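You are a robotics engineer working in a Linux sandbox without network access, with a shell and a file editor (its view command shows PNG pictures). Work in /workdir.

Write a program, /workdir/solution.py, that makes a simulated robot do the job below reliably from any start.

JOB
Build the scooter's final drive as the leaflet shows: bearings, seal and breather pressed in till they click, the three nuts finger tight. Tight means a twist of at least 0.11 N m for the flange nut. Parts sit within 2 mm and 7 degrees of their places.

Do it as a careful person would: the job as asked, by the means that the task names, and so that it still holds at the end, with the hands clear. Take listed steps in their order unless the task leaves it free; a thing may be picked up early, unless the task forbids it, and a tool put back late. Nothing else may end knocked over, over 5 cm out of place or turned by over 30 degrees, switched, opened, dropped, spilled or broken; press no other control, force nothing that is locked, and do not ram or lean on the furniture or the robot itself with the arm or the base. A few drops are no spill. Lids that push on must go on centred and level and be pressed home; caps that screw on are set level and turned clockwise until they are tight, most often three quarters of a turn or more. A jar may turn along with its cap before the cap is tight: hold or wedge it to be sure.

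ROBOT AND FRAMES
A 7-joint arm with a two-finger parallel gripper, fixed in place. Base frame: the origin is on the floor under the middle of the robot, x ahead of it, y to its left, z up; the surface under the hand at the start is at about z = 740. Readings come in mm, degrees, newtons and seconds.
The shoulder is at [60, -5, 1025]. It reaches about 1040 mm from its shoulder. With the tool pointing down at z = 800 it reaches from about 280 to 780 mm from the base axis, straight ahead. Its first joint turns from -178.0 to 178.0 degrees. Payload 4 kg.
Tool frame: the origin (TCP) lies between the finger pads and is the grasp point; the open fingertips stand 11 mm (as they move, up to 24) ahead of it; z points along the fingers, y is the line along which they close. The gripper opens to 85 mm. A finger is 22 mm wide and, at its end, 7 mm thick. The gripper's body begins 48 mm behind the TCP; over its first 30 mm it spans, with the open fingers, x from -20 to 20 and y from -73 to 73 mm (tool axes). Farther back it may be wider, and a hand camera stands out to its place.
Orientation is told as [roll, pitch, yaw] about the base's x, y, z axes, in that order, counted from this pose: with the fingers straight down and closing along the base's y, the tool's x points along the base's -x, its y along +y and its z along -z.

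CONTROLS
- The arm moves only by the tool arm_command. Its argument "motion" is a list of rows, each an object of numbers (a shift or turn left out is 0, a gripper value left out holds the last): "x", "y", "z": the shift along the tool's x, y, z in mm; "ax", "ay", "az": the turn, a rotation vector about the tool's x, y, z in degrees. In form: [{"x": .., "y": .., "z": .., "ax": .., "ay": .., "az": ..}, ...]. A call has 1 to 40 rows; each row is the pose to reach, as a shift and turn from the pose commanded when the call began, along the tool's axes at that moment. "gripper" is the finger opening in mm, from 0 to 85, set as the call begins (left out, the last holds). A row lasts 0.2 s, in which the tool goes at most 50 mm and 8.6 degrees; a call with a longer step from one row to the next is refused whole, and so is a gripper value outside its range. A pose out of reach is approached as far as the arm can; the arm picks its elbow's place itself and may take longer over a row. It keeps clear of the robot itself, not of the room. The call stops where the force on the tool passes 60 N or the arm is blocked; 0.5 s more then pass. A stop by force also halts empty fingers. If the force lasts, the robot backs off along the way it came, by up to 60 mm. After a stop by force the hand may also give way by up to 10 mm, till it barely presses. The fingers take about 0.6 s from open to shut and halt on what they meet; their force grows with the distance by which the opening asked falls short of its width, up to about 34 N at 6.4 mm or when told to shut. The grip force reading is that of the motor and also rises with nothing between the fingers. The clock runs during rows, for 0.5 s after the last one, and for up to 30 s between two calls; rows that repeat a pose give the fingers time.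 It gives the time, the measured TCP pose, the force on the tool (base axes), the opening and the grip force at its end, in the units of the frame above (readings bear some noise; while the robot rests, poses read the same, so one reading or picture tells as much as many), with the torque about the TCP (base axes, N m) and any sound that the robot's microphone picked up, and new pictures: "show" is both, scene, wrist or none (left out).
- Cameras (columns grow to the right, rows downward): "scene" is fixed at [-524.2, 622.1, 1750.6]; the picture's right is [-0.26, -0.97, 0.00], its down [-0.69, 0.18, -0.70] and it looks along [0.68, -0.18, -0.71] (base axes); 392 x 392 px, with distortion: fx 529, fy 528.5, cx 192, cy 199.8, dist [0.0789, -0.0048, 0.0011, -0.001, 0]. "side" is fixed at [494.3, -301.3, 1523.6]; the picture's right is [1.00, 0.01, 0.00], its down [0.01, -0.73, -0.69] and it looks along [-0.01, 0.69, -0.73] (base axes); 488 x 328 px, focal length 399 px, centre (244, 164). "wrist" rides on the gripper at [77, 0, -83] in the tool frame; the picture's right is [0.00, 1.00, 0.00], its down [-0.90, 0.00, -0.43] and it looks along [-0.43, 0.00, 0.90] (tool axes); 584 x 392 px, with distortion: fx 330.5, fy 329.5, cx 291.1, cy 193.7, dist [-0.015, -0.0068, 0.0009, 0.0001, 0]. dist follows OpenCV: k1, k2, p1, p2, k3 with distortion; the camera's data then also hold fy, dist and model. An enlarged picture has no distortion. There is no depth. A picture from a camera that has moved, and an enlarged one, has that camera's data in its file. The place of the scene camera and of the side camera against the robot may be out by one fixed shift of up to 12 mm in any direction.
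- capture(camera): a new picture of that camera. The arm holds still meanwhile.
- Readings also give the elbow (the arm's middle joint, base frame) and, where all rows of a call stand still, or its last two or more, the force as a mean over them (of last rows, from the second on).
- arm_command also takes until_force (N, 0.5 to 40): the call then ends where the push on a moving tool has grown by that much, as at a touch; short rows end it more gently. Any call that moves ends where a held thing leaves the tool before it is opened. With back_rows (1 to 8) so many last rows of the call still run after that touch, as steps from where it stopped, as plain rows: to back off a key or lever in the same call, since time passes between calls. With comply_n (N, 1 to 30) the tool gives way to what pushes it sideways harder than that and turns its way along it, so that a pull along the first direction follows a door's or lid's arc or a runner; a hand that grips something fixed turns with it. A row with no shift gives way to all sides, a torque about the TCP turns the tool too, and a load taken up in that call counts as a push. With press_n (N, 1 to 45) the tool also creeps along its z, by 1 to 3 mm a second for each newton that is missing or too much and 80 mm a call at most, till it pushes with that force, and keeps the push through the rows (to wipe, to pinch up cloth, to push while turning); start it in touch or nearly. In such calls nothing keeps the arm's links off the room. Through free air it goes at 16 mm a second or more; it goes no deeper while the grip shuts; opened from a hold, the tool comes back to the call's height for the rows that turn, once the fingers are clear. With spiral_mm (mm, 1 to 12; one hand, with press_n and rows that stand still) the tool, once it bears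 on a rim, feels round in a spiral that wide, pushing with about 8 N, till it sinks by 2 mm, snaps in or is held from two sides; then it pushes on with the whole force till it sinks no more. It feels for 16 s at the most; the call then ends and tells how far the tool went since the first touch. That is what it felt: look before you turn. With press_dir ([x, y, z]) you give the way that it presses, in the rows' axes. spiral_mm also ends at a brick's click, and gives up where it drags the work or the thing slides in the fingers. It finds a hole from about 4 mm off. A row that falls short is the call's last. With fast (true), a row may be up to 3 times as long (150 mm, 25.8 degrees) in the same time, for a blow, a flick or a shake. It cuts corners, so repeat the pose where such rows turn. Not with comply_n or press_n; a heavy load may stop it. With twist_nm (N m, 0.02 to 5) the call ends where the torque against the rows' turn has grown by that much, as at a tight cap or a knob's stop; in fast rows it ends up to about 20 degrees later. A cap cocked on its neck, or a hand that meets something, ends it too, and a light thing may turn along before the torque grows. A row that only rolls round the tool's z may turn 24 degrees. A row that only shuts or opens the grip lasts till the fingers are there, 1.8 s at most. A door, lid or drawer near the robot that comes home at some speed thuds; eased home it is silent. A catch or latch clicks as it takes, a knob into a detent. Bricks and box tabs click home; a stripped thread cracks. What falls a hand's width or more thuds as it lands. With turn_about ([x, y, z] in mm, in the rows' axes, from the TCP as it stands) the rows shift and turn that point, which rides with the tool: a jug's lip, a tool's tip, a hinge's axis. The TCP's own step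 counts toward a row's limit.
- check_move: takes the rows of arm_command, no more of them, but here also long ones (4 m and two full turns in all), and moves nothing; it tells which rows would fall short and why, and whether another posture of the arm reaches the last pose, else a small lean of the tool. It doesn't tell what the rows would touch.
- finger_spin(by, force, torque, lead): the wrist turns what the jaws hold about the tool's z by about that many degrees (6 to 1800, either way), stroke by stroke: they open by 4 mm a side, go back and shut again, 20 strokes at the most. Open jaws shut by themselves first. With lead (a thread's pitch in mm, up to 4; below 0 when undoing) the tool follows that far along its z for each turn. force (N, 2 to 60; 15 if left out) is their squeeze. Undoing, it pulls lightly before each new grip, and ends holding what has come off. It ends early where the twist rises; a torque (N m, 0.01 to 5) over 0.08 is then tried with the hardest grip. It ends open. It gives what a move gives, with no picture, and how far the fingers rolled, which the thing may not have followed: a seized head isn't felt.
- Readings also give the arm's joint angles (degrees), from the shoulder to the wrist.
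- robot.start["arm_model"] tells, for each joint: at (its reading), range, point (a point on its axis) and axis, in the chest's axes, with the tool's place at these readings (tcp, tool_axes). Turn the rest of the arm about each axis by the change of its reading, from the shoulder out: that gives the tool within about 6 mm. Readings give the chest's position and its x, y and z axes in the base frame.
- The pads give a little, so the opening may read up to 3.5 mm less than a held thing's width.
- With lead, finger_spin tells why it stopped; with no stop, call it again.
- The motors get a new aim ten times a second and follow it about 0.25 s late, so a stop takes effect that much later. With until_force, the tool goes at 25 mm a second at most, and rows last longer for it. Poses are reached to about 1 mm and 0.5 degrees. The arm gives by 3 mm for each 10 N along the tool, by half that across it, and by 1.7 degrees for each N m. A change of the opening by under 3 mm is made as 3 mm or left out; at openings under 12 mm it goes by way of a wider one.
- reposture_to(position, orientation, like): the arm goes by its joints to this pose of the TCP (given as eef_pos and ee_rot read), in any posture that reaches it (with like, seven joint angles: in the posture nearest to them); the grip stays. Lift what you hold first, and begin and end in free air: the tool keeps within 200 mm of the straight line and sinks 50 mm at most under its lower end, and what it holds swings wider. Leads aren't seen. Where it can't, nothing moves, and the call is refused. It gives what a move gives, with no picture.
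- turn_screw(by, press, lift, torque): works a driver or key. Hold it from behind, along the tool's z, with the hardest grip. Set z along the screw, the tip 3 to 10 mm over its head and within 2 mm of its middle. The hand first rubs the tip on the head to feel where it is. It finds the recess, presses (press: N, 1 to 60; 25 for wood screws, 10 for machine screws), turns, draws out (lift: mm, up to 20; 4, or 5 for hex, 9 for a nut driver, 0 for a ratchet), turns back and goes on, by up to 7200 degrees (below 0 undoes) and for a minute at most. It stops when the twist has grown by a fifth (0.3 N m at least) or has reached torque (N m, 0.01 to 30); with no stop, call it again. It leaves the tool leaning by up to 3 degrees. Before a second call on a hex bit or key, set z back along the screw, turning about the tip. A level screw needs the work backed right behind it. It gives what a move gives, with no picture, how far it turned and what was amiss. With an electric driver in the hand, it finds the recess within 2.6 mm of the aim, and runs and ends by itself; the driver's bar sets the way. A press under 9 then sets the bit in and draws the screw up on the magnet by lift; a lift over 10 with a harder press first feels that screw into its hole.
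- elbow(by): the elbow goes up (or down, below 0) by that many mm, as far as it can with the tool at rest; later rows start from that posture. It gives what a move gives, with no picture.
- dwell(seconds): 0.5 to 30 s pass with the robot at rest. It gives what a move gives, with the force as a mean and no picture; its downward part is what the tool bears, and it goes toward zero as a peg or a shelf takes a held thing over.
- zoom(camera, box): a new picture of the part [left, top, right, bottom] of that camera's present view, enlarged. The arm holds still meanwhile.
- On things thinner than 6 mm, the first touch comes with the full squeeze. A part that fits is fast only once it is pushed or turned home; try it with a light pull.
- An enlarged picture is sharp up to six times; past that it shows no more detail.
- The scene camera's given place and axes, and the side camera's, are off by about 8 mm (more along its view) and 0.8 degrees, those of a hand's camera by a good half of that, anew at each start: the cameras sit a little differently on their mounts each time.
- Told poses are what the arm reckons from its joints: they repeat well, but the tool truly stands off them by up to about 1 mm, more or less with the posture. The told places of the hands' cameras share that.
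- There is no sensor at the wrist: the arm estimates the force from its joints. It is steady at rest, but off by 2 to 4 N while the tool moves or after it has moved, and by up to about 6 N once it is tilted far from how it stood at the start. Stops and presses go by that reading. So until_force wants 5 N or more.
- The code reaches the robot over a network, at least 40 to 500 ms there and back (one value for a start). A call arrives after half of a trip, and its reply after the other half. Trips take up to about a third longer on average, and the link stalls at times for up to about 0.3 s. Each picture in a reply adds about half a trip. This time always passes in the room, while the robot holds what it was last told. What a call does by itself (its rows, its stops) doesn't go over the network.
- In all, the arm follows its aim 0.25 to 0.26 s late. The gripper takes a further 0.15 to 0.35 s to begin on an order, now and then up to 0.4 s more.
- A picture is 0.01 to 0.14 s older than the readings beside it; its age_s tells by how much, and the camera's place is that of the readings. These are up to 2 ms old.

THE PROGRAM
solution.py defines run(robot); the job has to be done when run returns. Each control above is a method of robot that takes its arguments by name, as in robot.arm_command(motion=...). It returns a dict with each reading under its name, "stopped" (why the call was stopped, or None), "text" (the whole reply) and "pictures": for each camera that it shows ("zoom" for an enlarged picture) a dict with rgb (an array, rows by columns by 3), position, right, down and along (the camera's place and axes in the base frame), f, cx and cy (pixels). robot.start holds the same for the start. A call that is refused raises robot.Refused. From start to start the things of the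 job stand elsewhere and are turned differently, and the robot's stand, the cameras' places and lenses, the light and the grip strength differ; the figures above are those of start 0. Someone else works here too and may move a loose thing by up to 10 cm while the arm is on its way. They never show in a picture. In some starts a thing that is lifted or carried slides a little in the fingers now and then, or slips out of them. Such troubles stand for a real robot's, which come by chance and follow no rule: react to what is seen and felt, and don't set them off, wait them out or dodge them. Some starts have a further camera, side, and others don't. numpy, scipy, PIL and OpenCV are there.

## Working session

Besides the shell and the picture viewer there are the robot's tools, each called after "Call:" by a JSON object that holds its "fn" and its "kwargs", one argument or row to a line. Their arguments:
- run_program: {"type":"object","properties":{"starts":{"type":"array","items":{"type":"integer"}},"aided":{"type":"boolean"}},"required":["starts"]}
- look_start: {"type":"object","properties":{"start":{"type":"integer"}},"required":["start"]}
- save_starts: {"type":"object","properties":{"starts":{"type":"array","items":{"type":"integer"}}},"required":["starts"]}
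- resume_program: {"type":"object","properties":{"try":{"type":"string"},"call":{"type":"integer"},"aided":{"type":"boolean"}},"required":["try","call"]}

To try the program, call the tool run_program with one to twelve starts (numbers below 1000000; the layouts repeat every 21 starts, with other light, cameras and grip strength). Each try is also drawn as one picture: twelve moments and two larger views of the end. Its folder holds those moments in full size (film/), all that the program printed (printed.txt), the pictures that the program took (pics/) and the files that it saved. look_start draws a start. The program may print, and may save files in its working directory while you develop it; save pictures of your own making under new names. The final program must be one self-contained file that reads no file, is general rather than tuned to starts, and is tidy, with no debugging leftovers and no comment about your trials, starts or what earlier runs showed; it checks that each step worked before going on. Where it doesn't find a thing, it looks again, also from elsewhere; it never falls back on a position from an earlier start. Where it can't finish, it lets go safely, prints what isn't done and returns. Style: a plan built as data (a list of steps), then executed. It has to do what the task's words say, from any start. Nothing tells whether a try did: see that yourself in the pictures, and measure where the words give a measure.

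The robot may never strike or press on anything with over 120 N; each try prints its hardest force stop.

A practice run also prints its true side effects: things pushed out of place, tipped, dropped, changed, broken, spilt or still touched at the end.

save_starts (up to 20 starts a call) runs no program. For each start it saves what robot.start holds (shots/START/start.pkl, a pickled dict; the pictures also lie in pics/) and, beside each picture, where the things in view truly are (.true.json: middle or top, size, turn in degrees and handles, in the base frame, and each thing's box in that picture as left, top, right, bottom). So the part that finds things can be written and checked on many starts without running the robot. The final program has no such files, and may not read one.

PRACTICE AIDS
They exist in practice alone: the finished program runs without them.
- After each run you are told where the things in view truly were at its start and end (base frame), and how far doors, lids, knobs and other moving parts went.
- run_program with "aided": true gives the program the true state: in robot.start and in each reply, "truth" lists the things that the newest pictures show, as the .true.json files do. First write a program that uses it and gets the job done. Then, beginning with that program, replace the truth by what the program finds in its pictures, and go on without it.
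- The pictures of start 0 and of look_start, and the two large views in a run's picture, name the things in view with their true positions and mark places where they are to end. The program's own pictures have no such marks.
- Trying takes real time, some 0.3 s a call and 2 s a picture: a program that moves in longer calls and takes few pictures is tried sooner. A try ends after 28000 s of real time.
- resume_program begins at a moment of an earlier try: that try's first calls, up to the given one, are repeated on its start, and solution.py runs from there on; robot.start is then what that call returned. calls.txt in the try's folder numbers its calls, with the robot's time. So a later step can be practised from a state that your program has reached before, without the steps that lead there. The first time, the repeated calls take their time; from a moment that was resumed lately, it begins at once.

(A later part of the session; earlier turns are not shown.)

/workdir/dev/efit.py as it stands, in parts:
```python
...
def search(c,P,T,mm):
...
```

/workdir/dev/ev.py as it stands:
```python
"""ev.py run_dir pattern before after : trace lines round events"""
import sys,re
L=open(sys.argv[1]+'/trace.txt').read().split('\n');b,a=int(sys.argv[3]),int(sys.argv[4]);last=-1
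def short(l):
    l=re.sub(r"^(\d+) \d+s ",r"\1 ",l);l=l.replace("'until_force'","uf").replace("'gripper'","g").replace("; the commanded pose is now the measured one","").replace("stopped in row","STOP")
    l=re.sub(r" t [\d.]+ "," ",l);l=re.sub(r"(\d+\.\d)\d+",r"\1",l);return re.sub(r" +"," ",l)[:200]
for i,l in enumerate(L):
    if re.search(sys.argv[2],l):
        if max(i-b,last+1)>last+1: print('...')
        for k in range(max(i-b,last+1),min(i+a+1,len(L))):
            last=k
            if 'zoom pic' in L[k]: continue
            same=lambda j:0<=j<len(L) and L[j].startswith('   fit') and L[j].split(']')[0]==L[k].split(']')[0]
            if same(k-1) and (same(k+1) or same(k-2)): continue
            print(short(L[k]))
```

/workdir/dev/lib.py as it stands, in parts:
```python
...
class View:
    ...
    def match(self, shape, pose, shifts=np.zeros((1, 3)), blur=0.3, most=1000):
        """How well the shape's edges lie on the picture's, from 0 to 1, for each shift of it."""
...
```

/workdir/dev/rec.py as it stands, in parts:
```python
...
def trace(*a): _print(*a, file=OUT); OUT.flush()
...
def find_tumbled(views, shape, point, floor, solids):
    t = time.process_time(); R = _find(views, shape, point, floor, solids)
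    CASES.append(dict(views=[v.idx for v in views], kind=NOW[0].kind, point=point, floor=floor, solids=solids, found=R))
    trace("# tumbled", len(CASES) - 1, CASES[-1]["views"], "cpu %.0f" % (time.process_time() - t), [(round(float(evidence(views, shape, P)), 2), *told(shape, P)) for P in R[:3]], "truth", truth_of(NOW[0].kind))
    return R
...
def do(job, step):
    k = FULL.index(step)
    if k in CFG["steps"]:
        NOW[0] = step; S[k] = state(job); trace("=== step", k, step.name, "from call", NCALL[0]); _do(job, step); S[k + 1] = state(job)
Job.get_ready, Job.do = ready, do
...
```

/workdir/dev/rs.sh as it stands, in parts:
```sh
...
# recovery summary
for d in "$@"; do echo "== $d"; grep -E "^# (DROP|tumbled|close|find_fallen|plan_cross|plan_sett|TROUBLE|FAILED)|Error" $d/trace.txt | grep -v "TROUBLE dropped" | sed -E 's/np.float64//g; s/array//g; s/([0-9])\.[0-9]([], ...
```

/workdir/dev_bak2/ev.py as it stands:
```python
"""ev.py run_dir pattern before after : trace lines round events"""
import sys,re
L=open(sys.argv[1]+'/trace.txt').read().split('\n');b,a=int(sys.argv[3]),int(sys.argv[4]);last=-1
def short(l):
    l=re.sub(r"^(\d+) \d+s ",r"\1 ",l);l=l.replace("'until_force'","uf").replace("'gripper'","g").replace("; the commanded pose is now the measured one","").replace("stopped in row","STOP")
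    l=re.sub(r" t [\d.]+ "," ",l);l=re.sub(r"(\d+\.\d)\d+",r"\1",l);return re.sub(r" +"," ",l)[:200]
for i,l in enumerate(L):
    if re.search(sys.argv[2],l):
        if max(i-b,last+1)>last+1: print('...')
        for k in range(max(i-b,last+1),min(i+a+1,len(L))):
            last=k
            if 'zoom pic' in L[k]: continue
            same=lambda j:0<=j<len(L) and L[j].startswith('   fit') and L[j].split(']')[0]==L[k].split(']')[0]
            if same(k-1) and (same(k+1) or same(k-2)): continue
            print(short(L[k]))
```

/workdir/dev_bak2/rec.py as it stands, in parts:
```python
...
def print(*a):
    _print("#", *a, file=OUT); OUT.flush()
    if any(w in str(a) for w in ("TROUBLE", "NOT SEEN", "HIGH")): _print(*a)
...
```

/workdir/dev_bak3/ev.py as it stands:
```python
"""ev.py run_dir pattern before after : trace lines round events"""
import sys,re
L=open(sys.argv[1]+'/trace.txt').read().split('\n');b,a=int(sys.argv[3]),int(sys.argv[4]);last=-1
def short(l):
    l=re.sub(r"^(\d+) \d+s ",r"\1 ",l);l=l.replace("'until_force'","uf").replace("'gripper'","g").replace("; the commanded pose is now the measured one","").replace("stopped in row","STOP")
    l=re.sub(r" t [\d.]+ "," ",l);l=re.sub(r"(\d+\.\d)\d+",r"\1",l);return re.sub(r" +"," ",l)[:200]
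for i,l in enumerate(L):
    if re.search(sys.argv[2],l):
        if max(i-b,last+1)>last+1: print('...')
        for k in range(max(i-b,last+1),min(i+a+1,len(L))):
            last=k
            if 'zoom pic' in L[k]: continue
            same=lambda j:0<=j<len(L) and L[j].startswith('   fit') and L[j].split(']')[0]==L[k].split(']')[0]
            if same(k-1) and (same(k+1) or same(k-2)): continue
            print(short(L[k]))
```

Call:
{"fn": "run_program", "kwargs": {
  "starts": [4,5,6,7,8,9,10,11],
  "aided": true
}}

```text
start 4: the program ran to its end; ended at 2855 s after 1412 calls; force stops 0; side effects: none; picture: runs/022_start4/film.png
truly, at the start (base frame, mm): gear case on its stand middle [498.0, 339.0, 783.0], turned -45.0 degrees; dark countershaft middle [605.0, 159.0, 770.0], turned -45.0 degrees; long output shaft middle [654.0, 110.0, 785.0], turned -45.0 degrees; golden input shaft middle [780.0, 95.0, 769.0], turned 9.0 degrees; large final gear middle [542.0, 78.0, 754.0], turned -45.0 degrees; smaller counter gear middle [590.0, -10.0, 752.0], turned 69.0 degrees; bronze collar middle [811.0, 142.0, 744.0], turned 66.0 degrees; countershaft washer middle [753.0, 11.0, 752.0], turned -45.0 degrees; case dowel middle [705.0, -37.0, 755.0], turned -45.0 degrees; case dowel middle [663.0, -80.0, 755.0], turned -45.0 degrees; green case gasket middle [169.0, 420.0, 752.0], turned -45.0 degrees; gear case cover middle [273.0, 524.0, 774.0], turned -45.0 degrees; ball bearing middle [809.0, 240.0, 745.0], turned -91.0 degrees; ball bearing middle [663.0, 22.0, 749.0], turned 129.0 degrees; ball bearing middle [723.0, 151.0, 749.0], turned 116.0 degrees; flange nut middle [204.0, 647.0, 750.0], turned -45.0 degrees
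truly, at the end (base frame, mm): gear case on its stand middle [498.0, 339.0, 783.0], turned -45.0 degrees; dark countershaft middle [497.0, 340.0, 783.0], turned -15.0 degrees; long output shaft middle [528.0, 309.0, 798.0], turned -30.0 degrees; golden input shaft middle [754.0, 78.0, 769.0], turned 15.0 degrees; large final gear middle [528.0, 309.0, 781.0], turned -141.0 degrees; smaller counter gear middle [590.0, -11.0, 752.0], turned 0.0 degrees; bronze collar middle [447.0, 525.0, 751.0], turned 129.0 degrees; countershaft washer middle [753.0, 11.0, 752.0], turned -45.0 degrees; case dowel middle [705.0, -37.0, 755.0], turned -45.0 degrees; case dowel middle [663.0, -80.0, 755.0], turned -45.0 degrees; green case gasket middle [171.0, 419.0, 752.0], turned -45.0 degrees; gear case cover middle [499.0, 338.0, 799.0], turned -46.0 degrees; ball bearing middle [528.0, 309.0, 763.0], turned -54.0 degrees; ball bearing middle [469.0, 372.0, 774.0], turned 73.0 degrees; ball bearing middle [497.0, 340.0, 763.0], turned 95.0 degrees; flange nut middle [413.0, 437.0, 746.0], turned -16.0 degrees
2 dropped
2 the fingers missed the bearing
2 the fingers missed the bearing
2 the fingers missed the bearing
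2 the fingers missed the bearing
2 the fingers missed the bearing
2 the fingers missed the bearing
2 the fingers missed the bearing
2 the fingers missed the bearing
2 the fingers missed the bearing
2 the fingers missed the bearing
2 the fingers missed the bearing
FAILED narrow-end bearing
5 dropped
6 dropped
6 no collar is to be seen
6 no collar is to be seen
6 no collar is to be seen
6 no collar is to be seen
6 no collar is to be seen
6 no collar is to be seen
6 no collar is to be seen
6 no collar is to be seen
6 no collar is to be seen
6 no collar is to be seen
6 no collar is to be seen
FAILED collar
7 the input shaft doesn't go in
7 the input shaft doesn't go in
7 the input shaft doesn't go in
7 the input shaft doesn't go in
7 the input shaft doesn't go in
7 the input shaft doesn't go in
7 the input shaft doesn't go in
7 the input shaft doesn't go in
7 the input shaft doesn't go in
7 the input shaft doesn't go in
7 the input shaft doesn't go in
7 the input shaft doesn't go in
FAILED input shaft
8 dropped
FAILED small gear
14 dropped
17 dropped
17 dropped
18 dropped

start 5: the program ran to its end; ended at 2398 s after 966 calls; force stops 0; side effects: none; picture: runs/022_start5/film.png
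truly, at the start (base frame, mm): gear case on its stand middle [525.0, 287.0, 783.0], turned 42.0 degrees; dark countershaft middle [605.0, 159.0, 770.0], turned -45.0 degrees; long output shaft middle [654.0, 110.0, 785.0], turned -45.0 degrees; golden input shaft middle [704.0, 60.0, 770.0], turned -45.0 degrees; large final gear middle [542.0, 78.0, 754.0], turned -45.0 degrees; smaller counter gear middle [663.0, 0.0, 752.0], turned 47.0 degrees; bronze collar middle [827.0, 124.0, 744.0], turned 39.0 degrees; countershaft washer middle [753.0, 11.0, 752.0], turned -45.0 degrees; case dowel middle [705.0, -37.0, 755.0], turned -45.0 degrees; case dowel middle [663.0, -80.0, 755.0], turned -45.0 degrees; green case gasket middle [198.0, 423.0, 752.0], turned -38.0 degrees; gear case cover middle [308.0, 528.0, 774.0], turned 147.0 degrees; ball bearing middle [793.0, 224.0, 745.0], turned -49.0 degrees; ball bearing middle [677.0, 170.0, 749.0], turned -126.0 degrees; ball bearing middle [752.0, 108.0, 749.0], turned -45.0 degrees; flange nut middle [204.0, 653.0, 750.0], turned -38.0 degrees
truly, at the end (base frame, mm): gear case on its stand middle [525.0, 287.0, 783.0], turned 42.0 degrees; dark countershaft middle [524.0, 285.0, 783.0], turned -33.0 degrees; long output shaft middle [557.0, 315.0, 798.0], turned -31.0 degrees; golden input shaft middle [494.0, 259.0, 783.0], turned -34.0 degrees; large final gear middle [556.0, 315.0, 781.0], turned 20.0 degrees; smaller counter gear middle [524.0, 286.0, 790.0], turned -124.0 degrees; countershaft washer middle [755.0, 9.0, 751.0], turned -44.0 degrees; case dowel middle [703.0, -35.0, 755.0], turned -55.0 degrees; case dowel middle [661.0, -79.0, 755.0], turned -55.0 degrees; green case gasket middle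 [198.0, 423.0, 752.0], turned -39.0 degrees; gear case cover middle [527.0, 288.0, 799.0], turned 42.0 degrees; ball bearing middle [556.0, 315.0, 763.0], turned -24.0 degrees; ball bearing middle [494.0, 259.0, 763.0], turned -52.0 degrees; ball bearing middle [524.0, 286.0, 763.0], turned -39.0 degrees; flange nut middle [420.0, 358.0, 746.0], turned -135.0 degrees; flange nut middle [470.0, 237.0, 825.0], turned -48.0 degrees
0 the bearing is no longer where it was
2 dropped
5 dropped
6 dropped
6 dropped
7 the part slipped out of the fingers
8 the part slipped out of the fingers
14 dropped
17 dropped
17 dropped
18 dropped
FAILED breather

start 6: the program ran to its end; ended at 1715 s after 746 calls; force stops 0; side effects: none; picture: runs/022_start6/film.png
truly, at the start (base frame, mm): gear case on its stand middle [432.0, 393.0, 783.0], turned -43.0 degrees; dark countershaft middle [534.0, 230.0, 770.0], turned -45.0 degrees; long output shaft middle [583.0, 180.0, 785.0], turned -45.0 degrees; golden input shaft middle [554.0, -21.0, 769.0], turned -133.0 degrees; large final gear middle [471.0, 148.0, 754.0], turned -45.0 degrees; smaller counter gear middle [557.0, 68.0, 752.0], turned -59.0 degrees; bronze collar middle [607.0, 270.0, 748.0], turned -159.0 degrees; countershaft washer middle [682.0, 81.0, 752.0], turned -45.0 degrees; case dowel middle [634.0, 33.0, 755.0], turned -45.0 degrees; case dowel middle [592.0, -9.0, 755.0], turned -45.0 degrees; green case gasket middle [112.0, 469.0, 752.0], turned -48.0 degrees; gear case cover middle [222.0, 567.0, 774.0], turned -48.0 degrees; ball bearing middle [742.0, 236.0, 745.0], turned -32.0 degrees; ball bearing middle [631.0, 228.0, 749.0], turned -45.0 degrees; ball bearing middle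 [698.0, 182.0, 749.0], turned -157.0 degrees; flange nut middle [160.0, 694.0, 750.0], turned -48.0 degrees
truly, at the end (base frame, mm): gear case on its stand middle [432.0, 393.0, 783.0], turned -43.0 degrees; dark countershaft middle [431.0, 395.0, 783.0], turned -28.0 degrees; long output shaft middle [463.0, 364.0, 798.0], turned -14.0 degrees; golden input shaft middle [402.0, 422.0, 783.0], turned -50.0 degrees; large final gear middle [463.0, 364.0, 781.0], turned -33.0 degrees; smaller counter gear middle [431.0, 395.0, 790.0], turned 82.0 degrees; bronze collar middle [463.0, 364.0, 795.0], turned -96.0 degrees; countershaft washer middle [682.0, 81.0, 752.0], turned -45.0 degrees; case dowel middle [634.0, 33.0, 755.0], turned -45.0 degrees; case dowel middle [592.0, -9.0, 755.0], turned -45.0 degrees; green case gasket middle [112.0, 469.0, 752.0], turned -48.0 degrees; gear case cover middle [433.0, 392.0, 799.0], turned -43.0 degrees; ball bearing middle [463.0, 364.0, 763.0], turned 7.0 degrees; ball bearing middle [402.0, 421.0, 763.0], turned 157.0 degrees; ball bearing middle [431.0, 394.0, 763.0], turned -71.0 degrees; flange nut middle [378.0, 443.0, 825.0], turned 109.0 degrees
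2 dropped
5 the part slipped out of the fingers
6 dropped
6 the fingers met something on their way down to the collar
6 the fingers met something on their way down to the collar
6 dropped
8 dropped
8 the part slipped out of the fingers
13 the part slipped out of the fingers
14 dropped
17 dropped
17 dropped
18 dropped

start 7: the program ran to its end; ended at 3584 s after 1788 calls; force stops 0; side effects: none; picture: runs/022_start7/film.png
truly, at the start (base frame, mm): gear case on its stand middle [623.0, -35.0, 783.0], turned 104.0 degrees; dark countershaft middle [590.0, -215.0, 770.0], turned -90.0 degrees; long output shaft middle [590.0, -285.0, 785.0], turned -90.0 degrees; golden input shaft middle [590.0, -355.0, 770.0], turned -90.0 degrees; large final gear middle [488.0, -228.0, 754.0], turned -90.0 degrees; smaller counter gear middle [488.0, -332.0, 752.0], turned -90.0 degrees; bronze collar middle [728.0, -199.0, 744.0], turned -73.0 degrees; countershaft washer middle [590.0, -425.0, 752.0], turned -90.0 degrees; case dowel middle [522.0, -425.0, 755.0], turned -90.0 degrees; case dowel middle [462.0, -425.0, 755.0], turned -90.0 degrees; green case gasket middle [462.0, 275.0, 752.0], turned -90.0 degrees; gear case cover middle [609.0, 275.0, 774.0], turned -90.0 degrees; ball bearing middle [724.0, -368.0, 745.0], turned -70.0 degrees; ball bearing middle [658.0, -285.0, 749.0], turned -90.0 degrees; ball bearing middle [643.0, -377.0, 749.0], turned -47.0 degrees; flange nut middle [647.0, 410.0, 750.0], turned -90.0 degrees
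truly, at the end (base frame, mm): gear case on its stand middle [623.0, -35.0, 783.0], turned 104.0 degrees; dark countershaft middle [624.0, -37.0, 783.0], turned -73.0 degrees; long output shaft middle [613.0, 5.0, 798.0], turned -61.0 degrees; golden input shaft middle [634.0, -78.0, 784.0], turned -120.0 degrees; large final gear middle [613.0, 5.0, 781.0], turned -171.0 degrees; smaller counter gear middle [624.0, -37.0, 790.0], turned 139.0 degrees; bronze collar middle [612.0, 5.0, 795.0], turned -154.0 degrees; countershaft washer middle [590.0, -419.0, 751.0], turned -90.0 degrees; case dowel middle [522.0, -425.0, 755.0], turned -90.0 degrees; case dowel middle [462.0, -425.0, 755.0], turned -90.0 degrees; green case gasket middle [462.0, 275.0, 752.0], turned -90.0 degrees; gear case cover middle [589.0, -111.0, 806.0], turned -161.0 degrees; ball bearing middle [613.0, 5.0, 763.0], turned -49.0 degrees; ball bearing middle [634.0, -76.0, 763.0], turned -106.0 degrees; ball bearing middle [624.0, -37.0, 763.0], turned -57.0 degrees; flange nut middle [614.0, 261.0, 752.0], turned 102.0 degrees
2 dropped
5 dropped
5 the large gear is no longer where it was
6 dropped
6 dropped
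8 dropped
8 the robot refused a move (row 1 steps farther than a row can
8 the robot refused a move (row 1 steps farther than a row can
8 the fingers missed the small gear
13 the gear case is no longer where it was
13 the gear case is no longer where it was
13 the gear case is no longer where it was
13 the cover doesn't go in
13 the cover is no longer where it was
13 no cover is to be seen
13 no cover is to be seen
13 no cover is to be seen
13 no cover is to be seen
13 no cover is to be seen
13 no cover is to be seen
13 no cover is to be seen
FAILED cover
14 dropped
14 the fingers missed the nut
14 the fingers missed the nut
14 the fingers missed the nut
14 the robot refused a move (row 1 steps farther than a row can
14 the fingers missed the nut
14 the gear case is no longer where it was
14 the nut doesn't go in
14 the nut doesn't go in
14 the nut doesn't go in
14 the nut doesn't go in
14 the nut doesn't go in
FAILED first nut
17 dropped
17 dropped
17 the seal isn't in its place
17 the robot refused a move (row 1 steps farther than a row can
17 the robot refused a move (row 1 steps farther than a row can
17 the robot refused a move (row 1 steps farther than a row can
17 the robot refused a move (row 1 steps farther than a row can
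17 the robot refused a move (row 1 steps farther than a row can
17 the robot refused a move (row 1 steps farther than a row can
17 the robot refused a move (row 1 steps farther than a row can
FAILED seal
18 the robot refused a move (row 1 steps farther than a row can
18 the breather doesn't go in
18 the breather doesn't go in
18 the breather doesn't go in
18 the breather doesn't go in
18 the breather doesn't go in
18 the breather doesn't go in
18 the breather doesn't go in
18 the breather doesn't go in
18 the breather doesn't go in
18 the breather doesn't go in
18 the breather doesn't go in
FAILED breather

start 8: the program ran to its end; ended at 2539 s after 1115 calls; force stops 0; side effects: none; picture: runs/022_start8/film.png
truly, at the start (base frame, mm): gear case on its stand middle [455.0, 353.0, 783.0], turned -121.0 degrees; dark countershaft middle [569.0, 194.0, 770.0], turned -45.0 degrees; long output shaft middle [619.0, 145.0, 785.0], turned -45.0 degrees; golden input shaft middle [701.0, 93.0, 769.0], turned 24.0 degrees; large final gear middle [506.0, 113.0, 754.0], turned -45.0 degrees; smaller counter gear middle [596.0, 29.0, 752.0], turned 141.0 degrees; bronze collar middle [769.0, 229.0, 744.0], turned -84.0 degrees; countershaft washer middle [718.0, 46.0, 752.0], turned -45.0 degrees; case dowel middle [670.0, -2.0, 755.0], turned -45.0 degrees; case dowel middle [627.0, -45.0, 755.0], turned -45.0 degrees; green case gasket middle [149.0, 431.0, 752.0], turned -44.0 degrees; gear case cover middle [251.0, 537.0, 774.0], turned -44.0 degrees; ball bearing middle [826.0, 163.0, 745.0], turned 110.0 degrees; ball bearing middle [709.0, 170.0, 749.0], turned 74.0 degrees; ball bearing middle [583.0, -56.0, 749.0], turned 119.0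 degrees; flange nut middle [180.0, 659.0, 750.0], turned -44.0 degrees
truly, at the end (base frame, mm): gear case on its stand middle [455.0, 353.0, 783.0], turned -121.0 degrees; dark countershaft middle [456.0, 355.0, 783.0], turned -17.0 degrees; long output shaft middle [434.0, 317.0, 798.0], turned -16.0 degrees; golden input shaft middle [477.0, 389.0, 783.0], turned 58.0 degrees; large final gear middle [505.0, 112.0, 778.0], turned 165.0 degrees; smaller counter gear middle [456.0, 355.0, 790.0], turned 92.0 degrees; countershaft washer middle [718.0, 45.0, 752.0], turned -45.0 degrees; case dowel middle [670.0, -3.0, 755.0], turned -45.0 degrees; case dowel middle [627.0, -45.0, 755.0], turned -45.0 degrees; green case gasket middle [149.0, 430.0, 752.0], turned -43.0 degrees; gear case cover middle [455.0, 352.0, 802.0], turned -121.0 degrees; ball bearing middle [433.0, 317.0, 763.0], turned 90.0 degrees; ball bearing middle [456.0, 355.0, 763.0], turned 93.0 degrees; ball bearing middle [477.0, 389.0, 763.0], turned 7.0 degrees; flange nut middle [299.0, 571.0, 750.0], turned 7.0 degrees; flange nut middle [493.0, 416.0, 825.0], turned -123.0 degrees
2 the fingers met something on their way down to the bearing
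2 the fingers met something on their way down to the bearing
2 dropped
2 the fingers met something on their way down to the bearing
2 the fingers met something on their way down to the bearing
5 dropped
5 no large gear is to be seen
5 no large gear is to be seen
5 no large gear is to be seen
5 no large gear is to be seen
5 no large gear is to be seen
5 no large gear is to be seen
5 no large gear is to be seen
5 no large gear is to be seen
5 no large gear is to be seen
5 no large gear is to be seen
FAILED large gear
6 dropped
6 the fingers missed the collar
6 the fingers missed the collar
6 the fingers missed the collar
6 the fingers missed the collar
6 the fingers missed the collar
6 the fingers missed the collar
6 the fingers missed the collar
6 the fingers missed the collar
6 the fingers missed the collar
6 the fingers missed the collar
6 the fingers missed the collar
FAILED collar
8 the small gear is no longer where it was
8 dropped
14 dropped
17 dropped
17 dropped
18 dropped

start 9: the program ran to its end; ended at 2942 s after 1033 calls; force stops 0; side effects: none; picture: runs/022_start9/film.png
truly, at the start (base frame, mm): gear case on its stand middle [526.0, 435.0, 783.0], turned -38.0 degrees; dark countershaft middle [655.0, 259.0, 770.0], turned -49.0 degrees; long output shaft middle [701.0, 206.0, 785.0], turned -49.0 degrees; golden input shaft middle [711.0, 142.0, 769.0], turned -151.0 degrees; large final gear middle [587.0, 182.0, 754.0], turned -49.0 degrees; smaller counter gear middle [655.0, 104.0, 752.0], turned -49.0 degrees; bronze collar middle [876.0, 306.0, 744.0], turned 77.0 degrees; countershaft washer middle [793.0, 100.0, 752.0], turned -49.0 degrees; case dowel middle [741.0, 55.0, 755.0], turned -49.0 degrees;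 case dowel middle [696.0, 16.0, 755.0], turned -49.0 degrees; green case gasket middle [243.0, 519.0, 752.0], turned -37.0 degrees; gear case cover middle [332.0, 636.0, 774.0], turned -37.0 degrees; ball bearing middle [707.0, 303.0, 749.0], turned -49.0 degrees; ball bearing middle [775.0, 256.0, 749.0], turned -148.0 degrees; ball bearing middle [558.0, 117.0, 749.0], turned -138.0 degrees; flange nut middle [247.0, 749.0, 750.0], turned -37.0 degrees
truly, at the end (base frame, mm): gear case on its stand middle [526.0, 435.0, 783.0], turned -38.0 degrees; dark countershaft middle [525.0, 436.0, 783.0], turned -39.0 degrees; long output shaft middle [559.0, 409.0, 798.0], turned -27.0 degrees; golden input shaft middle [493.0, 461.0, 783.0], turned -158.0 degrees; large final gear middle [559.0, 409.0, 781.0], turned -33.0 degrees; smaller counter gear middle [525.0, 436.0, 790.0], turned -160.0 degrees; countershaft washer middle [793.0, 100.0, 752.0], turned -49.0 degrees; case dowel middle [741.0, 55.0, 755.0], turned -49.0 degrees; case dowel middle [696.0, 16.0, 755.0], turned -49.0 degrees; green case gasket middle [243.0, 520.0, 752.0], turned -37.0 degrees; gear case cover middle [527.0, 434.0, 799.0], turned -39.0 degrees; ball bearing middle [524.0, 436.0, 763.0], turned -83.0 degrees; ball bearing middle [559.0, 409.0, 763.0], turned -121.0 degrees; ball bearing middle [493.0, 461.0, 763.0], turned -169.0 degrees; flange nut middle [468.0, 481.0, 825.0], turned -24.0 degrees; flange nut middle [214.0, 706.0, 750.0], turned -37.0 degrees
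2 the part slipped out of the fingers
5 dropped
6 dropped
6 the fingers met something on their way down to the collar
6 dropped
8 dropped
8 the part slipped out of the fingers
8 the part slipped out of the fingers
8 the part slipped out of the fingers
14 dropped
17 dropped
17 dropped
18 dropped
FAILED breather

start 10: the program ran to its end; ended at 2258 s after 918 calls; force stops 0; side effects: none; picture: runs/022_start10/film.png
truly, at the start (base frame, mm): gear case on its stand middle [389.0, 407.0, 783.0], turned -38.0 degrees; dark countershaft middle [499.0, 265.0, 770.0], turned -45.0 degrees; long output shaft middle [548.0, 216.0, 785.0], turned -45.0 degrees; golden input shaft middle [416.0, 101.0, 769.0], turned -100.0 degrees; large final gear middle [436.0, 184.0, 754.0], turned -45.0 degrees; smaller counter gear middle [503.0, 78.0, 752.0], turned -101.0 degrees; bronze collar middle [738.0, 278.0, 744.0], turned 61.0 degrees; countershaft washer middle [647.0, 117.0, 752.0], turned -45.0 degrees; case dowel middle [599.0, 69.0, 755.0], turned -45.0 degrees; case dowel middle [556.0, 26.0, 755.0], turned -45.0 degrees; green case gasket middle [75.0, 503.0, 752.0], turned -44.0 degrees; gear case cover middle [177.0, 608.0, 774.0], turned -44.0 degrees; ball bearing middle [699.0, 333.0, 745.0], turned -50.0 degrees; ball bearing middle [568.0, 162.0, 749.0], turned 119.0 degrees; ball bearing middle [646.0, 214.0, 749.0], turned -45.0 degrees; flange nut middle [106.0, 730.0, 750.0], turned -44.0 degrees
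truly, at the end (base frame, mm): gear case on its stand middle [389.0, 407.0, 783.0], turned -38.0 degrees; dark countershaft middle [387.0, 409.0, 783.0], turned -24.0 degrees; long output shaft middle [422.0, 382.0, 798.0], turned -23.0 degrees; golden input shaft middle [355.0, 433.0, 783.0], turned -24.0 degrees; large final gear middle [422.0, 382.0, 781.0], turned 132.0 degrees; smaller counter gear middle [387.0, 409.0, 790.0], turned 117.0 degrees; bronze collar middle [575.0, 324.0, 748.0], turned 102.0 degrees; countershaft washer middle [647.0, 117.0, 752.0], turned -45.0 degrees; case dowel middle [599.0, 69.0, 755.0], turned -45.0 degrees; case dowel middle [557.0, 26.0, 755.0], turned -45.0 degrees; green case gasket middle [75.0, 503.0, 752.0], turned -44.0 degrees; gear case cover middle [389.0, 407.0, 799.0], turned -38.0 degrees; ball bearing middle [422.0, 382.0, 763.0], turned -24.0 degrees; ball bearing middle [355.0, 433.0, 763.0], turned 57.0 degrees; ball bearing middle [387.0, 409.0, 763.0], turned 49.0 degrees; flange nut middle [107.0, 739.0, 752.0], turned -11.0 degrees
2 dropped
5 dropped
6 dropped
6 the fingers met something on their way down to the collar
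6 the fingers met something on their way down to the collar
6 the fingers met something on their way down to the collar
6 the fingers met something on their way down to the collar
6 the fingers met something on their way down to the collar
6 the fingers met something on their way down to the collar
6 the fingers met something on their way down to the collar
6 the fingers met something on their way down to the collar
6 the fingers met something on their way down to the collar
6 the fingers met something on their way down to the collar
6 the fingers met something on their way down to the collar
FAILED collar
8 dropped
14 dropped
14 the nut is no longer where it was
14 the nut is no longer where it was
14 the nut is no longer where it was
14 the nut is no longer where it was
14 the nut is no longer where it was
14 the nut is no longer where it was
14 the nut is no longer where it was
14 the nut is no longer where it was
FAILED first nut
17 dropped
17 dropped
18 dropped

start 11: the program ran to its end; ended at 3855 s after 1536 calls; force stops 0; side effects: gb seal on the floor; picture: runs/022_start11/film.png
truly, at the start (base frame, mm): gear case on its stand middle [382.0, 410.0, 783.0], turned -45.0 degrees; dark countershaft middle [501.0, 267.0, 770.0], turned -44.0 degrees; long output shaft middle [551.0, 219.0, 785.0], turned -44.0 degrees; golden input shaft middle [541.0, 173.0, 769.0], turned 135.0 degrees; large final gear middle [439.0, 185.0, 754.0], turned -44.0 degrees; smaller counter gear middle [494.0, 84.0, 752.0], turned -31.0 degrees; bronze collar middle [746.0, 332.0, 744.0], turned -85.0 degrees; countershaft washer middle [651.0, 121.0, 752.0], turned -44.0 degrees; case dowel middle [562.0, 29.0, 755.0], turned -44.0 degrees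; green case gasket middle [71.0, 510.0, 752.0], turned -51.0 degrees; gear case cover middle [184.0, 604.0, 774.0], turned -51.0 degrees; ball bearing middle [525.0, 408.0, 745.0], turned 36.0 degrees; ball bearing middle [598.0, 267.0, 749.0], turned -44.0 degrees; ball bearing middle [648.0, 218.0, 749.0], turned -44.0 degrees; flange nut middle [127.0, 733.0, 750.0], turned -51.0 degrees; flange nut middle [85.0, 698.0, 750.0], turned -51.0 degrees
truly, at the end (base frame, mm): gear case on its stand middle [382.0, 410.0, 783.0], turned -45.0 degrees; dark countershaft middle [381.0, 411.0, 783.0], turned -29.0 degrees; long output shaft middle [412.0, 380.0, 798.0], turned -31.0 degrees; golden input shaft middle [352.0, 440.0, 783.0], turned -149.0 degrees; large final gear middle [412.0, 380.0, 781.0], turned -136.0 degrees; smaller counter gear middle [381.0, 411.0, 790.0], turned -110.0 degrees; bronze collar middle [664.0, 222.0, 755.0], turned 148.0 degrees; countershaft washer middle [651.0, 121.0, 752.0], turned -44.0 degrees; case dowel middle [604.0, 72.0, 755.0], turned -44.0 degrees; case dowel middle [562.0, 29.0, 755.0], turned -44.0 degrees; green case gasket middle [71.0, 510.0, 752.0], turned -51.0 degrees; gear case cover middle [383.0, 409.0, 799.0], turned -45.0 degrees; ball bearing middle [380.0, 412.0, 763.0], turned 92.0 degrees; ball bearing middle [352.0, 440.0, 763.0], turned 19.0 degrees; ball bearing middle [412.0, 380.0, 763.0], turned -16.0 degrees; flange nut middle [194.0, 605.0, 750.0], turned 18.0 degrees
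2 the part slipped out of the fingers
5 dropped
6 dropped
6 dropped
6 the fingers missed the collar
6 the fingers missed the collar
6 the fingers missed the collar
6 the fingers missed the collar
6 the fingers missed the collar
6 the fingers missed the collar
6 the fingers missed the collar
6 the fingers missed the collar
6 the fingers missed the collar
6 the fingers missed the collar
FAILED collar
8 dropped
14 dropped
17 dropped
17 the part slipped out of the fingers
17 the fingers missed the seal
17 the fingers missed the seal
17 the fingers missed the seal
17 no seal is to be seen
17 no seal is to be seen
17 no seal is to be seen
17 no seal is to be seen
17 no seal is to be seen
17 no seal is to be seen
17 no seal is to be seen
FAILED seal
18 dropped
FAILED breather
```

```bash
cd /workdir; cat > dev/rs.py <<'EOF'
"""compact recovery summary: rs.py run_dirs ; one line per loss"""
import sys,re
for d in sys.argv[1:]:
    print('==',d);out=[];step=None
    def flush():
        global out
        if out:
            o=[];[o.append(x) for x in out if not(o and x in o[-4:] and len(o)>8)]
            print(step,' '.join(o)[:520])
        out=[]
    for l in open(d+'/trace.txt'):
        l=l.replace('np.float64','').replace('array','')
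        if l.startswith('=== step'): flush();step=l.split()[2]
        elif l.startswith('# DROP') or 'slipped' in l and 'TROUBLE' in l: flush();out.append('DROP' if 'DROP' in l else 'SLIP')
        elif l.startswith('# tumbled'):
            m=re.match(r'# tumbled (\d+) \[.*?(\d+)\] cpu \d+ (.*) truth (.*)',l);c=eval(m[3]);t=eval(m[4])
            if c and t:
                e=min((sum((a-b)**2 for a,b in zip(c[0][1],x[0]))**.5,x[1]) for x in t);out.append(f'#{m[1]}p{m[2]}:{c[0][0]}'+(f'/t{e[1]}' if e[0]<5 else '!'))
            else: out.append(f'#{m[1]}:-' if t else f'#{m[1]}:n')
        elif l.startswith('# close'): out.append('c'+l.split(']')[1].split()[0])
        elif l.startswith('# find_fallen (('): out.append('@'+l.split("'case', ")[1].split(')')[0].replace('.0','').replace(' ',''))
        elif l.startswith('# plan_cross'): out.append('G'+re.search(r'room ([\d.]+)',l)[1])
        elif 'TROUBLE' in l and 'dropped' not in l and out: out.append('<'+l.split('TROUBLE')[1].strip()[4:22]+'>')
        elif 'FAILED' in l: out.append('FAILED')
    flush()
EOF
python3 dev/rs.py runs/022_start{4,5,6,7,8,9,10,11}
```

```text
== runs/022_start4
2 DROP #0p38:0.68! c0.62 @[-3,0,32] G3.7 <fingers missed the> #1p46:0.73! c0.61 @[-3,1,29] G4.4 <fingers missed the> #2p54:0.73! c0.63 @[-2,0,33] G3.5 <fingers missed the> #3p62:0.73! c0.63 @[-2,0,32] G3.5 <fingers missed the> #4p70:0.73! c0.61 @[-1,1,29] G3.6 <fingers missed the> #5p78:0.74! c0.63 @[-2,0,32] G3.5 <fingers missed the> #6p86:0.73! c0.64 @[41,0,28] G4.0 <fingers missed the> #7p94:0.73! c0.63 @[42,0,29] G4.0 <fingers missed the> #8p102:0.71! c0.63 @[42,1,30] G3.8 <fingers missed the> #9p110:0.66! c0.6 @
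5 DROP #11p142:0.65/t0 c0.67 @[64,-38,39] G3.6 #12p150:0.71/t0 c0.74 @[216,-152,14]
6 DROP #13:- #14:- #15:- #16p182:0.16! #17:- #18:- #19:- <ollar is to be see> FAILED
7 FAILED
8 DROP #20p413:0.76/t10 c0.81 @[174,-105,18] G41.9 #21p421:0.75/t0 c0.78 @[313,-179,13] FAILED
14 DROP #22p441:0.85/t0 c0.87 @[-130,9,7]
17 DROP #23:n c0.83 @[24,19,77] G2.3 #24:n c0.91 @[-426,-157,8]
17 DROP #25:n c0.9 @[-247,-102,8]
18 DROP #26:n c0.93 @[-205,-77,12]
== runs/022_start5
2 DROP #0p42:0.95/t0 c0.96 @[7,-122,10]
5 DROP #1p72:0.72/t21 c0.73 @[-33,-68,22] G13.5 #2p80:0.74/t0 c0.76 @[-130,-171,15]
6 DROP #3p97:0.97/t0 c0.97 @[22,-165,9]
6 DROP #4p108:0.82/t132 c0.84 @[42,-72,12] G4.0 #5p116:0.97/t180 c0.98 @[23,-165,9]
7 SLIP
8 SLIP #6p144:0.79/t0 c0.81 @[-82,-175,12]
14 DROP #7p167:0.86/t0 c0.87 @[-31,123,7]
17 DROP #8:n c0.9 @[-76,302,12] G11.2 #9:n c0.91 @[-155,457,8]
17 DROP #10:n c0.91 @[-84,282,12] G2.9 #11:n c0.92 @[-156,458,8]
18 DROP #12:n c0.72 @[-115,161,8] G40.4 #13:n c0.8 @[-203,455,12] G34.8 #14:n @[-203,454,12] G33.1 #15:n c0.8 @[-203,453,12] #16:n @[-202,455,12] G34.2 #17:n c0.81 @[-203,454,12] G33.8 #18:n @[-202,455,12] G34.3 #19:n c0.8 G34.1 #20:n @[-202,455,12] #21:n c0.8 @[-202,454,12] G33.8 #22:n @[-202,455,12] G33.1 FAILED
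== runs/022_start6
2 DROP #0p38:0.81/t25 c0.76 @[17,-19,32] G5.1 #1p46:0.95/t0 c0.96 @[259,18,10]
5 SLIP #2p76:0.41/t0 c0.48 @[97,-162,8]
6 DROP #3p93:0.95/t180 c0.97 @[160,24,9] <fingers met someth> <fingers met someth>
6 DROP #4p108:0.9/t158 c0.94 @[155,20,12] G3.3 #5p116:0.95/t180 c0.97 @[159,22,9]
8 DROP #6p139:0.74/t20 c0.78 @[176,-42,22] G16.5 #7p147:0.79/t0 c0.81 @[313,-153,13]
8 SLIP #8p158:0.78/t0 c0.79 @[312,-154,13]
13 SLIP
14 DROP #9p187:0.75/t46 c0.75 @[-110,28,11] G5.7 #10p195:0.9/t0 c0.92 @[-405,36,11]
17 DROP #11:n c0.88 @[-221,-74,8]
17 DROP #12:n c0.66 @[-41,-41,25] G3.8 #13:n c0.89 @[-223,-72,8]
18 DROP #14:n c0.93 @[-253,-85,12]
== runs/022_start7
2 DROP #0p38:0.92/t180 c0.93 @[-30,108,5]
5 DROP #1p68:0.64/t14 c0.7 @[-67,83,18] G4.1 #2p76:0.76/t0 c0.79 @[-154,176,14] <large gear is no l>
6 DROP #3p97:0.87/t1 c0.88 @[-52,-23,33] G4.4 #4p105:0.95/t0 c0.96 @[-185,-62,4]
6 DROP #5p116:0.93/t0 c0.95 @[-68,-105,4]
8 DROP #6p139:0.67/t174 c0.74 @[-143,87,16] G27.3 #7p147:0.2/t90 <robot refused a mo> #8p156:0.15! <robot refused a mo> #9p165:0.49/t90 c0.54 @[-257,204,34] G24.4 <fingers missed the> #10p173:0.52/t90 c0.58 @[-257,204,34] G6.6 #11p181:0.78/t0 c0.81 @[-234,208,12]
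13 FAILED
14 DROP #12p301:0.57/t101 c0.51 @[291,-65,13] G65.3 <fingers missed the> #13p309:0.56/t101 c0.44 @[291,-66,14] G11.4 <fingers missed the> #14p317:0.58/t101 c0.46 @[290,-66,10] G14.8 <fingers missed the> #15p325:0.55/t101 c0.42 c0.41 <robot refused a mo> #16p336:0.56/t101 c0.43 @[290,-64,9] G33.6 <fingers missed the> #17p344:0.52/t101 c0.43 @[290,-63,13] <gear case is no lo> <nut doesn't go in> FAILED
17 DROP #18:n c0.87 @[328,2,8] G4.9 #19:n c0.89 @[467,26,8] G12.3 #20:n c0.9 @[467,27,8]
17 DROP #21:n c0.87 @[257,6,8] <seal isn't in its > #22:n <robot refused a mo> #23:n c0.23 c0.18 #24:n c0.19 <robot refused a mo> #25:n #26:n c0.41 c0.17 c0.2 <robot refused a mo> #27:n c0.37 c0.25 #28:n <robot refused a mo> FAILED
18 FAILED
== runs/022_start8
2 DROP #0p42:0.92/t148 c0.92 @[16,74,14] G4.1 #1p50:0.94/t180 c0.91 @[290,312,10] <fingers met someth>
5 DROP #2p84:0.28/t180 c0.52 @[228,162,14] G44.7 #3p92:0.37/t90 c0.4 #4p100:0.12! #5p105:0.11! #6p110:0.17! #7p115:0.07! #8p120:0.08! <arge gear is to be> FAILED
6 DROP #9p230:0.74/t41 c0.74 @[70,-10,28] G0.0 <fingers missed the> #10p238:0.8/t42 c0.72 @[70,-10,29] G0.0 <fingers missed the> #11p246:0.78/t42 c0.78 @[70,-10,28] G0.0 <fingers missed the> #12p254:0.79/t42 c0.76 @[70,-10,29] G0.0 <fingers missed the> #13p262:0.78/t42 c0.77 @[70,-10,28] G0.0 <fingers missed the> #14p270:0.79/t42 c0.77 @[70,-11,28] G0.0 <fingers missed the> #15p278:0.8/t42 c0.78 @[70,-11,28] G0.0 <fingers missed the> #16p286:0.8/t42 c0.77 @[70,-11,29] G0.0 <fingers missed the> #17p294:0.8/t42 c0.78 @
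8 DROP #20p331:0.71/t0 c0.74 @[26,117,9]
14 DROP #21p357:0.87/t0 c0.88 @[-108,-246,11]
17 DROP #22:n c0.65 @[42,-116,4] G11.9 #23:n c0.86 @[46,-430,8]
17 DROP #24:n c0.74 @[43,-268,12] G2.9 #25:n c0.87 @[46,-431,8]
18 DROP #26:n c0.85 @[31,-265,12]
== runs/022_start9
2 SLIP #0p38:0.95/t0 c0.95 @[227,-232,10]
5 DROP #1p68:0.57/t0 c0.64 @[85,-131,10]
6 DROP #2p85:0.94/t180 c0.97 @[219,-88,8] <fingers met someth>
6 DROP #3p98:0.73/t49 c0.78 @[147,-122,12] G38.8 #4p106:0.95/t0 c0.97 @[218,-86,8]
8 DROP #5p129:0.73/t13 c0.76 @[138,-80,14] G11.4
8 SLIP #6p137:0.77/t11 c0.78 @[129,-84,13] G12.4 #7p145:0.78/t0 c0.77 @[308,-178,12]
8 SLIP #8p156:0.77/t0 c0.79 @[307,-177,12]
8 SLIP #9p167:0.75/t0 c0.79 @[310,-176,12]
14 DROP #10p190:0.8/t0 c0.81 @[-83,-21,18] G3.4 #11p198:0.86/t0 c0.88 @[-413,74,11]
17 DROP #12:n c0.7 @[-119,-22,4]
17 DROP #13:n c0.67 @[27,-23,76] G2.8 #14:n c0.68 @[-119,-22,4]
18 DROP #15:n c0.93 @[-136,-3,7] G10.7 #16:n c0.67 @[-412,-145,12] G42.1 #17:n c0.94 @[-409,-150,11] G23.6 #18:n c0.77 @[-409,-149,12] G45.5 #19:n c0.75 @[-409,-148,12] G33.1 #20:n c0.78 @[-411,-153,12] G35.5 #21:n c0.75 @[-406,-148,12] G29.7 #22:n c0.79 @[-410,-151,12] G33.9 #23:n c0.74 @[-407,-148,12] G30.1 #24:n c0.79 @[-410,-153,12] G35.6 #25:n c0.8 @[-410,-151,11] G34.8 FAILED
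== runs/022_start10
2 DROP #0p38:0.81/t35 c0.8 @[56,-13,31] G4.1 #1p46:0.95/t0 c0.96 @[293,-83,9]
5 DROP #2p76:0.64/t17 c0.67 @[115,-103,20] G9.4 #3p84:0.73/t0 c0.75 @[175,-147,14]
6 DROP #4p101:0.95/t180 c0.97 @[198,49,8] <fingers met someth> <fingers met someth> <fingers met someth> <fingers met someth> <fingers met someth> FAILED
8 DROP #5p140:0.71/t180 c0.73 @[82,-115,8] G12.3 #6p148:0.31/t90 c0.49 @[291,-189,34] G62.7 #7p156:0.75/t0 c0.8 @[296,-182,13]
14 DROP #8p180:0.91/t180 c0.91 @[-320,9,9] G36.9 #9p188:0.66/t100 c0.66 @[-419,79,13] G22.0 #10p196:0.66! c0.5 @[-429,25,8] G2.8 #11p204:0.52/t100 c0.43 @[-426,89,13] <nut is no longer w> FAILED
17 DROP #12:n c0.29 c0.18 c0.25 #13:n c0.23 #14:n c0.78 @[-90,131,4]
17 DROP #15:n c0.86 @[17,16,83] G0.8 #16:n c0.8 @[-90,130,4]
18 DROP #17:n c0.87 @[-90,-15,20] G3.7 #18:n c0.91 @[-445,-138,12]
== runs/022_start11
2 SLIP #0p38:0.95/t0 c0.96 @[250,50,10]
5 DROP #1p68:0.76/t1 c0.76 @[132,-55,21] G3.7 #2p76:0.78/t0 c0.78 @[199,-119,15]
6 DROP #3p93:0.95/t180 c0.96 @[222,61,8]
6 DROP #4p104:0.65! c0.53 @[-37,1,35] G4.6 <fingers missed the> #5p112:0.76! c0.66 @[-42,0,31] G3.8 <fingers missed the> #6p120:0.74! c0.65 @[-42,0,31] G3.1 <fingers missed the> #7p128:0.76! c0.64 @[-42,1,31] G3.4 <fingers missed the> #8p136:0.76! c0.67 @[-42,-0,32] G4.6 <fingers missed the> #9p144:0.73! c0.61 @[-42,1,30] G2.0 <fingers missed the> #10p152:0.76! c0.66 @[-42,0,31] G2.9 <fingers missed the> #11p160:0.76! c0.67 @[-42,1,31] G3.2 <fingers missed the> #12p168:0.71! c0.6 @[-42,1,31] G2.7 <fingers missed the>
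8 DROP #14p193:0.56/t19 c0.75 @[199,-15,21] G66.0 #15p201:0.79/t0 c0.79 @[308,-152,12]
14 DROP #16p225:0.87/t0 c0.91 @[-271,4,11]
17 DROP #17:n c0.26 c0.21 #18:n c0.3 c0.27 c0.26 #19:n c0.36 #20:n c0.3 c0.19 c0.25 #21:n #22:n c0.45 @[41,-1,74] G0.8
17 SLIP #23:n c0.34 c0.37 c0.45 @[42,-0,79] G3.5 <fingers missed the> #24:n c0.43 @[43,1,79] G3.9 <fingers missed the> #25:n c0.48 @[42,1,77] G1.5 <fingers missed the> #26:n c0.37 c0.36 c0.25 #27:n c0.32 c0.24 #28:n c0.19 c0.3 #29:n c0.26 c0.2 #30:n c0.27 c0.24 c0.19 #31:n c0.2 #32:n c0.16 <eal is to be seen> FAILED
18 DROP #33:n c0.7 @[-62,-148,8] G47.8 #34:n c0.77 @[-428,-174,12] G32.4 #35:n c0.78 @[-426,-174,12] G31.1 #36:n c0.76 @[-427,-174,12] G31.3 #37:n c0.78 @[-426,-174,13] G31.7 #38:n c0.79 @[-428,-172,12] G32.4 #39:n c0.78 @[-426,-174,12] G31.0 #40:n c0.8 @[-426,-173,12] G30.9 #41:n c0.78 @[-426,-174,12] G30.8 #42:n #43:n c0.78 @[-426,-174,12] G30.6 FAILED
```

```bash
cd /workdir && python3 dev/ev.py runs/022_start5 "slipped" 3 0 | cut -c1-230; echo; python3 dev/ev.py runs/022_start6 "slipped" 3 0 | cut -c1-230; echo;  python3 dev/ev.py runs/022_start9 "slipped" 2 0 | cut -c1-230; echo; python3 dev/ev.py runs/022_start7 "refused" 3 0 | cut -c1-260 | head -14
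```

```text
...
 fit input shaft [128] [699.2 62.3 745.1] d [-0.2 0.1 0. ] yaw 4.9 tilt 0.0 q 0.8
359 arm 3 {g: 0.0} [698.8, 61.7, 806.0] [-0.2, 0.0, -175.2] F [0.9, -0.3, -0.4] w 14.4 35.9 e 1246 
360 arm 4 {} [699.3, 61.6, 819.5] [-0.2, -0.1, -175.2] F [-0.1, 0.3, -1.8] w 0.0 29.1 e 1251 STOP 4: the held thing left the tool
# TROUBLE the part slipped out of the fingers
...
390 arm 3 {g: 0.0} [662.1, -0.3, 780.2] [-0.4, -0.2, 174.7] F [1.2, 1.6, -0.7] w 22.6 35.3 e 1263 
391 arm 4 {} [662.4, -0.6, 794.0] [-0.3, -0.2, 174.7] F [0.9, -1.8, -3.7] w 22.6 35.9 e 1270 
392 arm 20 {} [567.5, 108.5, 886.9] [0.2, 0.2, -77.5] F [1.1, 0.1, -0.7] w 0.0 29.0 e 1360 STOP 19: the held thing left the tool
# TROUBLE the part slipped out of the fingers

...
202 arm 3 {g: 0.0} [471.3, 148.2, 780.8] [-0.1, 0.3, -164.9] F [1.4, 0.0, 0.8] w 22.9 39.6 e 1351 
203 arm 4 {} [471.8, 147.9, 794.7] [-0.1, 0.2, -164.8] F [-1.1, -0.7, -2.2] w 22.9 39.5 e 1357 
204 arm 20 {} [384.4, 296.6, 887.2] [0.0, 0.2, -144.3] F [-0.6, 1.8, 0.1] w 0.0 31.9 e 1397 heard: thud|STOP 9: the held thing left the tool
# TROUBLE the part slipped out of the fingers
...
 fit small gear [153] [557.3 67.4 745.1] d [-0.0 0.0 0. ] yaw -4.8 tilt 0.0 q 0.8
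441 arm 3 {g: 0.0} [557.3, 66.5, 780.3] [0.2, -0.2, -169.7] F [-0.1, 1.3, 1.8] w 22.9 39.8 e 1312 
442 arm 4 {} [557.7, 67.0, 794.6] [0.3, -0.2, -169.7] F [-1.3, 1.9, 1.7] w 0.0 31.5 e 1319 STOP 4: the held thing left the tool
# TROUBLE the part slipped out of the fingers
...
485 arm 3 {g: 0.0} [221.9, 568.3, 814.2] [-0.2, 0.1, -92.9] F [-0.3, 0.9, -0.2] w 22.1 39.9 e 1291 
486 arm 4 {} [222.0, 568.1, 827.9] [-0.3, 0.1, -92.8] F [0.3, 1.9, -4.3] w 22.1 40.0 e 1296 
487 arm 16 {} [220.0, 561.5, 919.7] [-0.2, 0.0, -88.0] F [-0.8, 0.9, 1.6] w 0.0 31.9 e 1332 STOP 4: the held thing left the tool
# TROUBLE the part slipped out of the fingers

...
88 arm 4 {} [559.1, 117.1, 784.6] [-0.2, 0.2, -162.4] F [0.7, -1.6, -0.5] w 34.7 38.8 e 1321 
89 arm 14 {} [552.6, 146.6, 875.9] [-0.1, 0.1, -177.6] F [-0.9, -1.6, 1.3] w 0.0 2.2 e 1359 STOP 6: the held thing left the tool
# TROUBLE the part slipped out of the fingers
...
# plan_setting_down (array([ 10., 604., 764., 5., -3., 0.]), 'tilt', 8) cpu 0
378 arm 20 {} [583.3, 286.3, 896.4] [0.2, 2.5, 130.3] F [0.4, 1.2, 0.9] w 7.9 0.0 e 1271 STOP 4: the held thing left the tool
# TROUBLE the part slipped out of the fingers
...
435 arm 4 {} [657.8, 104.0, 793.3] [0.2, 0.1, -169.9] F [1.1, 0.2, -1.2] w 22.3 39.6 e 1256 
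436 arm 14 {} [655.0, 128.0, 886.6] [0.3, 0.0, -171.0] F [1.0, -2.8, 1.8] w 0.0 29.8 e 1291 STOP 4: the held thing left the tool
# TROUBLE the part slipped out of the fingers
...
463 arm 4 {} [655.9, 104.7, 793.8] [0.2, 0.3, -168.3] F [-0.1, 0.9, -2.9] w 22.3 39.6 e 1262 
464 arm 15 {} [649.6, 159.5, 886.4] [0.2, 0.5, -154.7] F [2.3, -0.6, 0.6] w 0.0 32.2 e 1296 STOP 5: the held thing left the tool
# TROUBLE the part slipped out of the fingers

...
435 arm 20 {} [589.3, -415.4, 931.0] [0.2, 0.2, 126.4] F [-0.5, -1.6, -0.4] w 85.2 0.0 e 1145 out of reach, approached as far as the arm can: row 18 (row 18: joint 7 at its end (1 is at the shoulder);
436 dwe 0 {'seconds': 0.5} [589.2, -415.5, 930.9] [0.2, 0.2, 126.5] F [-0.6, -1.7, -0.5] w 85.2 0.0 e 1145 
# TROUBLE the robot refused a move (row 1 steps farther than a row can; nothing moved)
...
457 arm 20 {} [588.3, -414.9, 931.6] [0.3, 0.2, 126.5] F [-0.2, -0.3, -1.8] w 85.2 0.1 e 1144 out of reach, approached as far as the arm can: row 18 (row 18: joint 7 at its end (1 is at the shoulder);
458 dwe 0 {'seconds': 0.5} [588.2, -414.9, 931.4] [0.3, 0.2, 126.6] F [-0.1, -0.1, -1.6] w 85.2 0.1 e 1144 
# TROUBLE the robot refused a move (row 1 steps farther than a row can; nothing moved)
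...
# close [329, 330, 331, 321, 322] 0.4 [612.1, 262.0, 751.8] 152
871 arm 20 {} [604.2, 255.2, 883.6] [0.2, 0.0, 171.0] F [0.0, -1.0, -0.5] w 85.2 0.0 e 1114 
872 dwe 0 {'seconds': 0.5} [604.2, 255.3, 884.1] [0.1, 0.0, 171.1] F [0.0, -0.9, -0.4] w 85.2 0.2 e 1116 
# TROUBLE the robot refused a move (row 1 steps farther than a row can; nothing moved)
...
```

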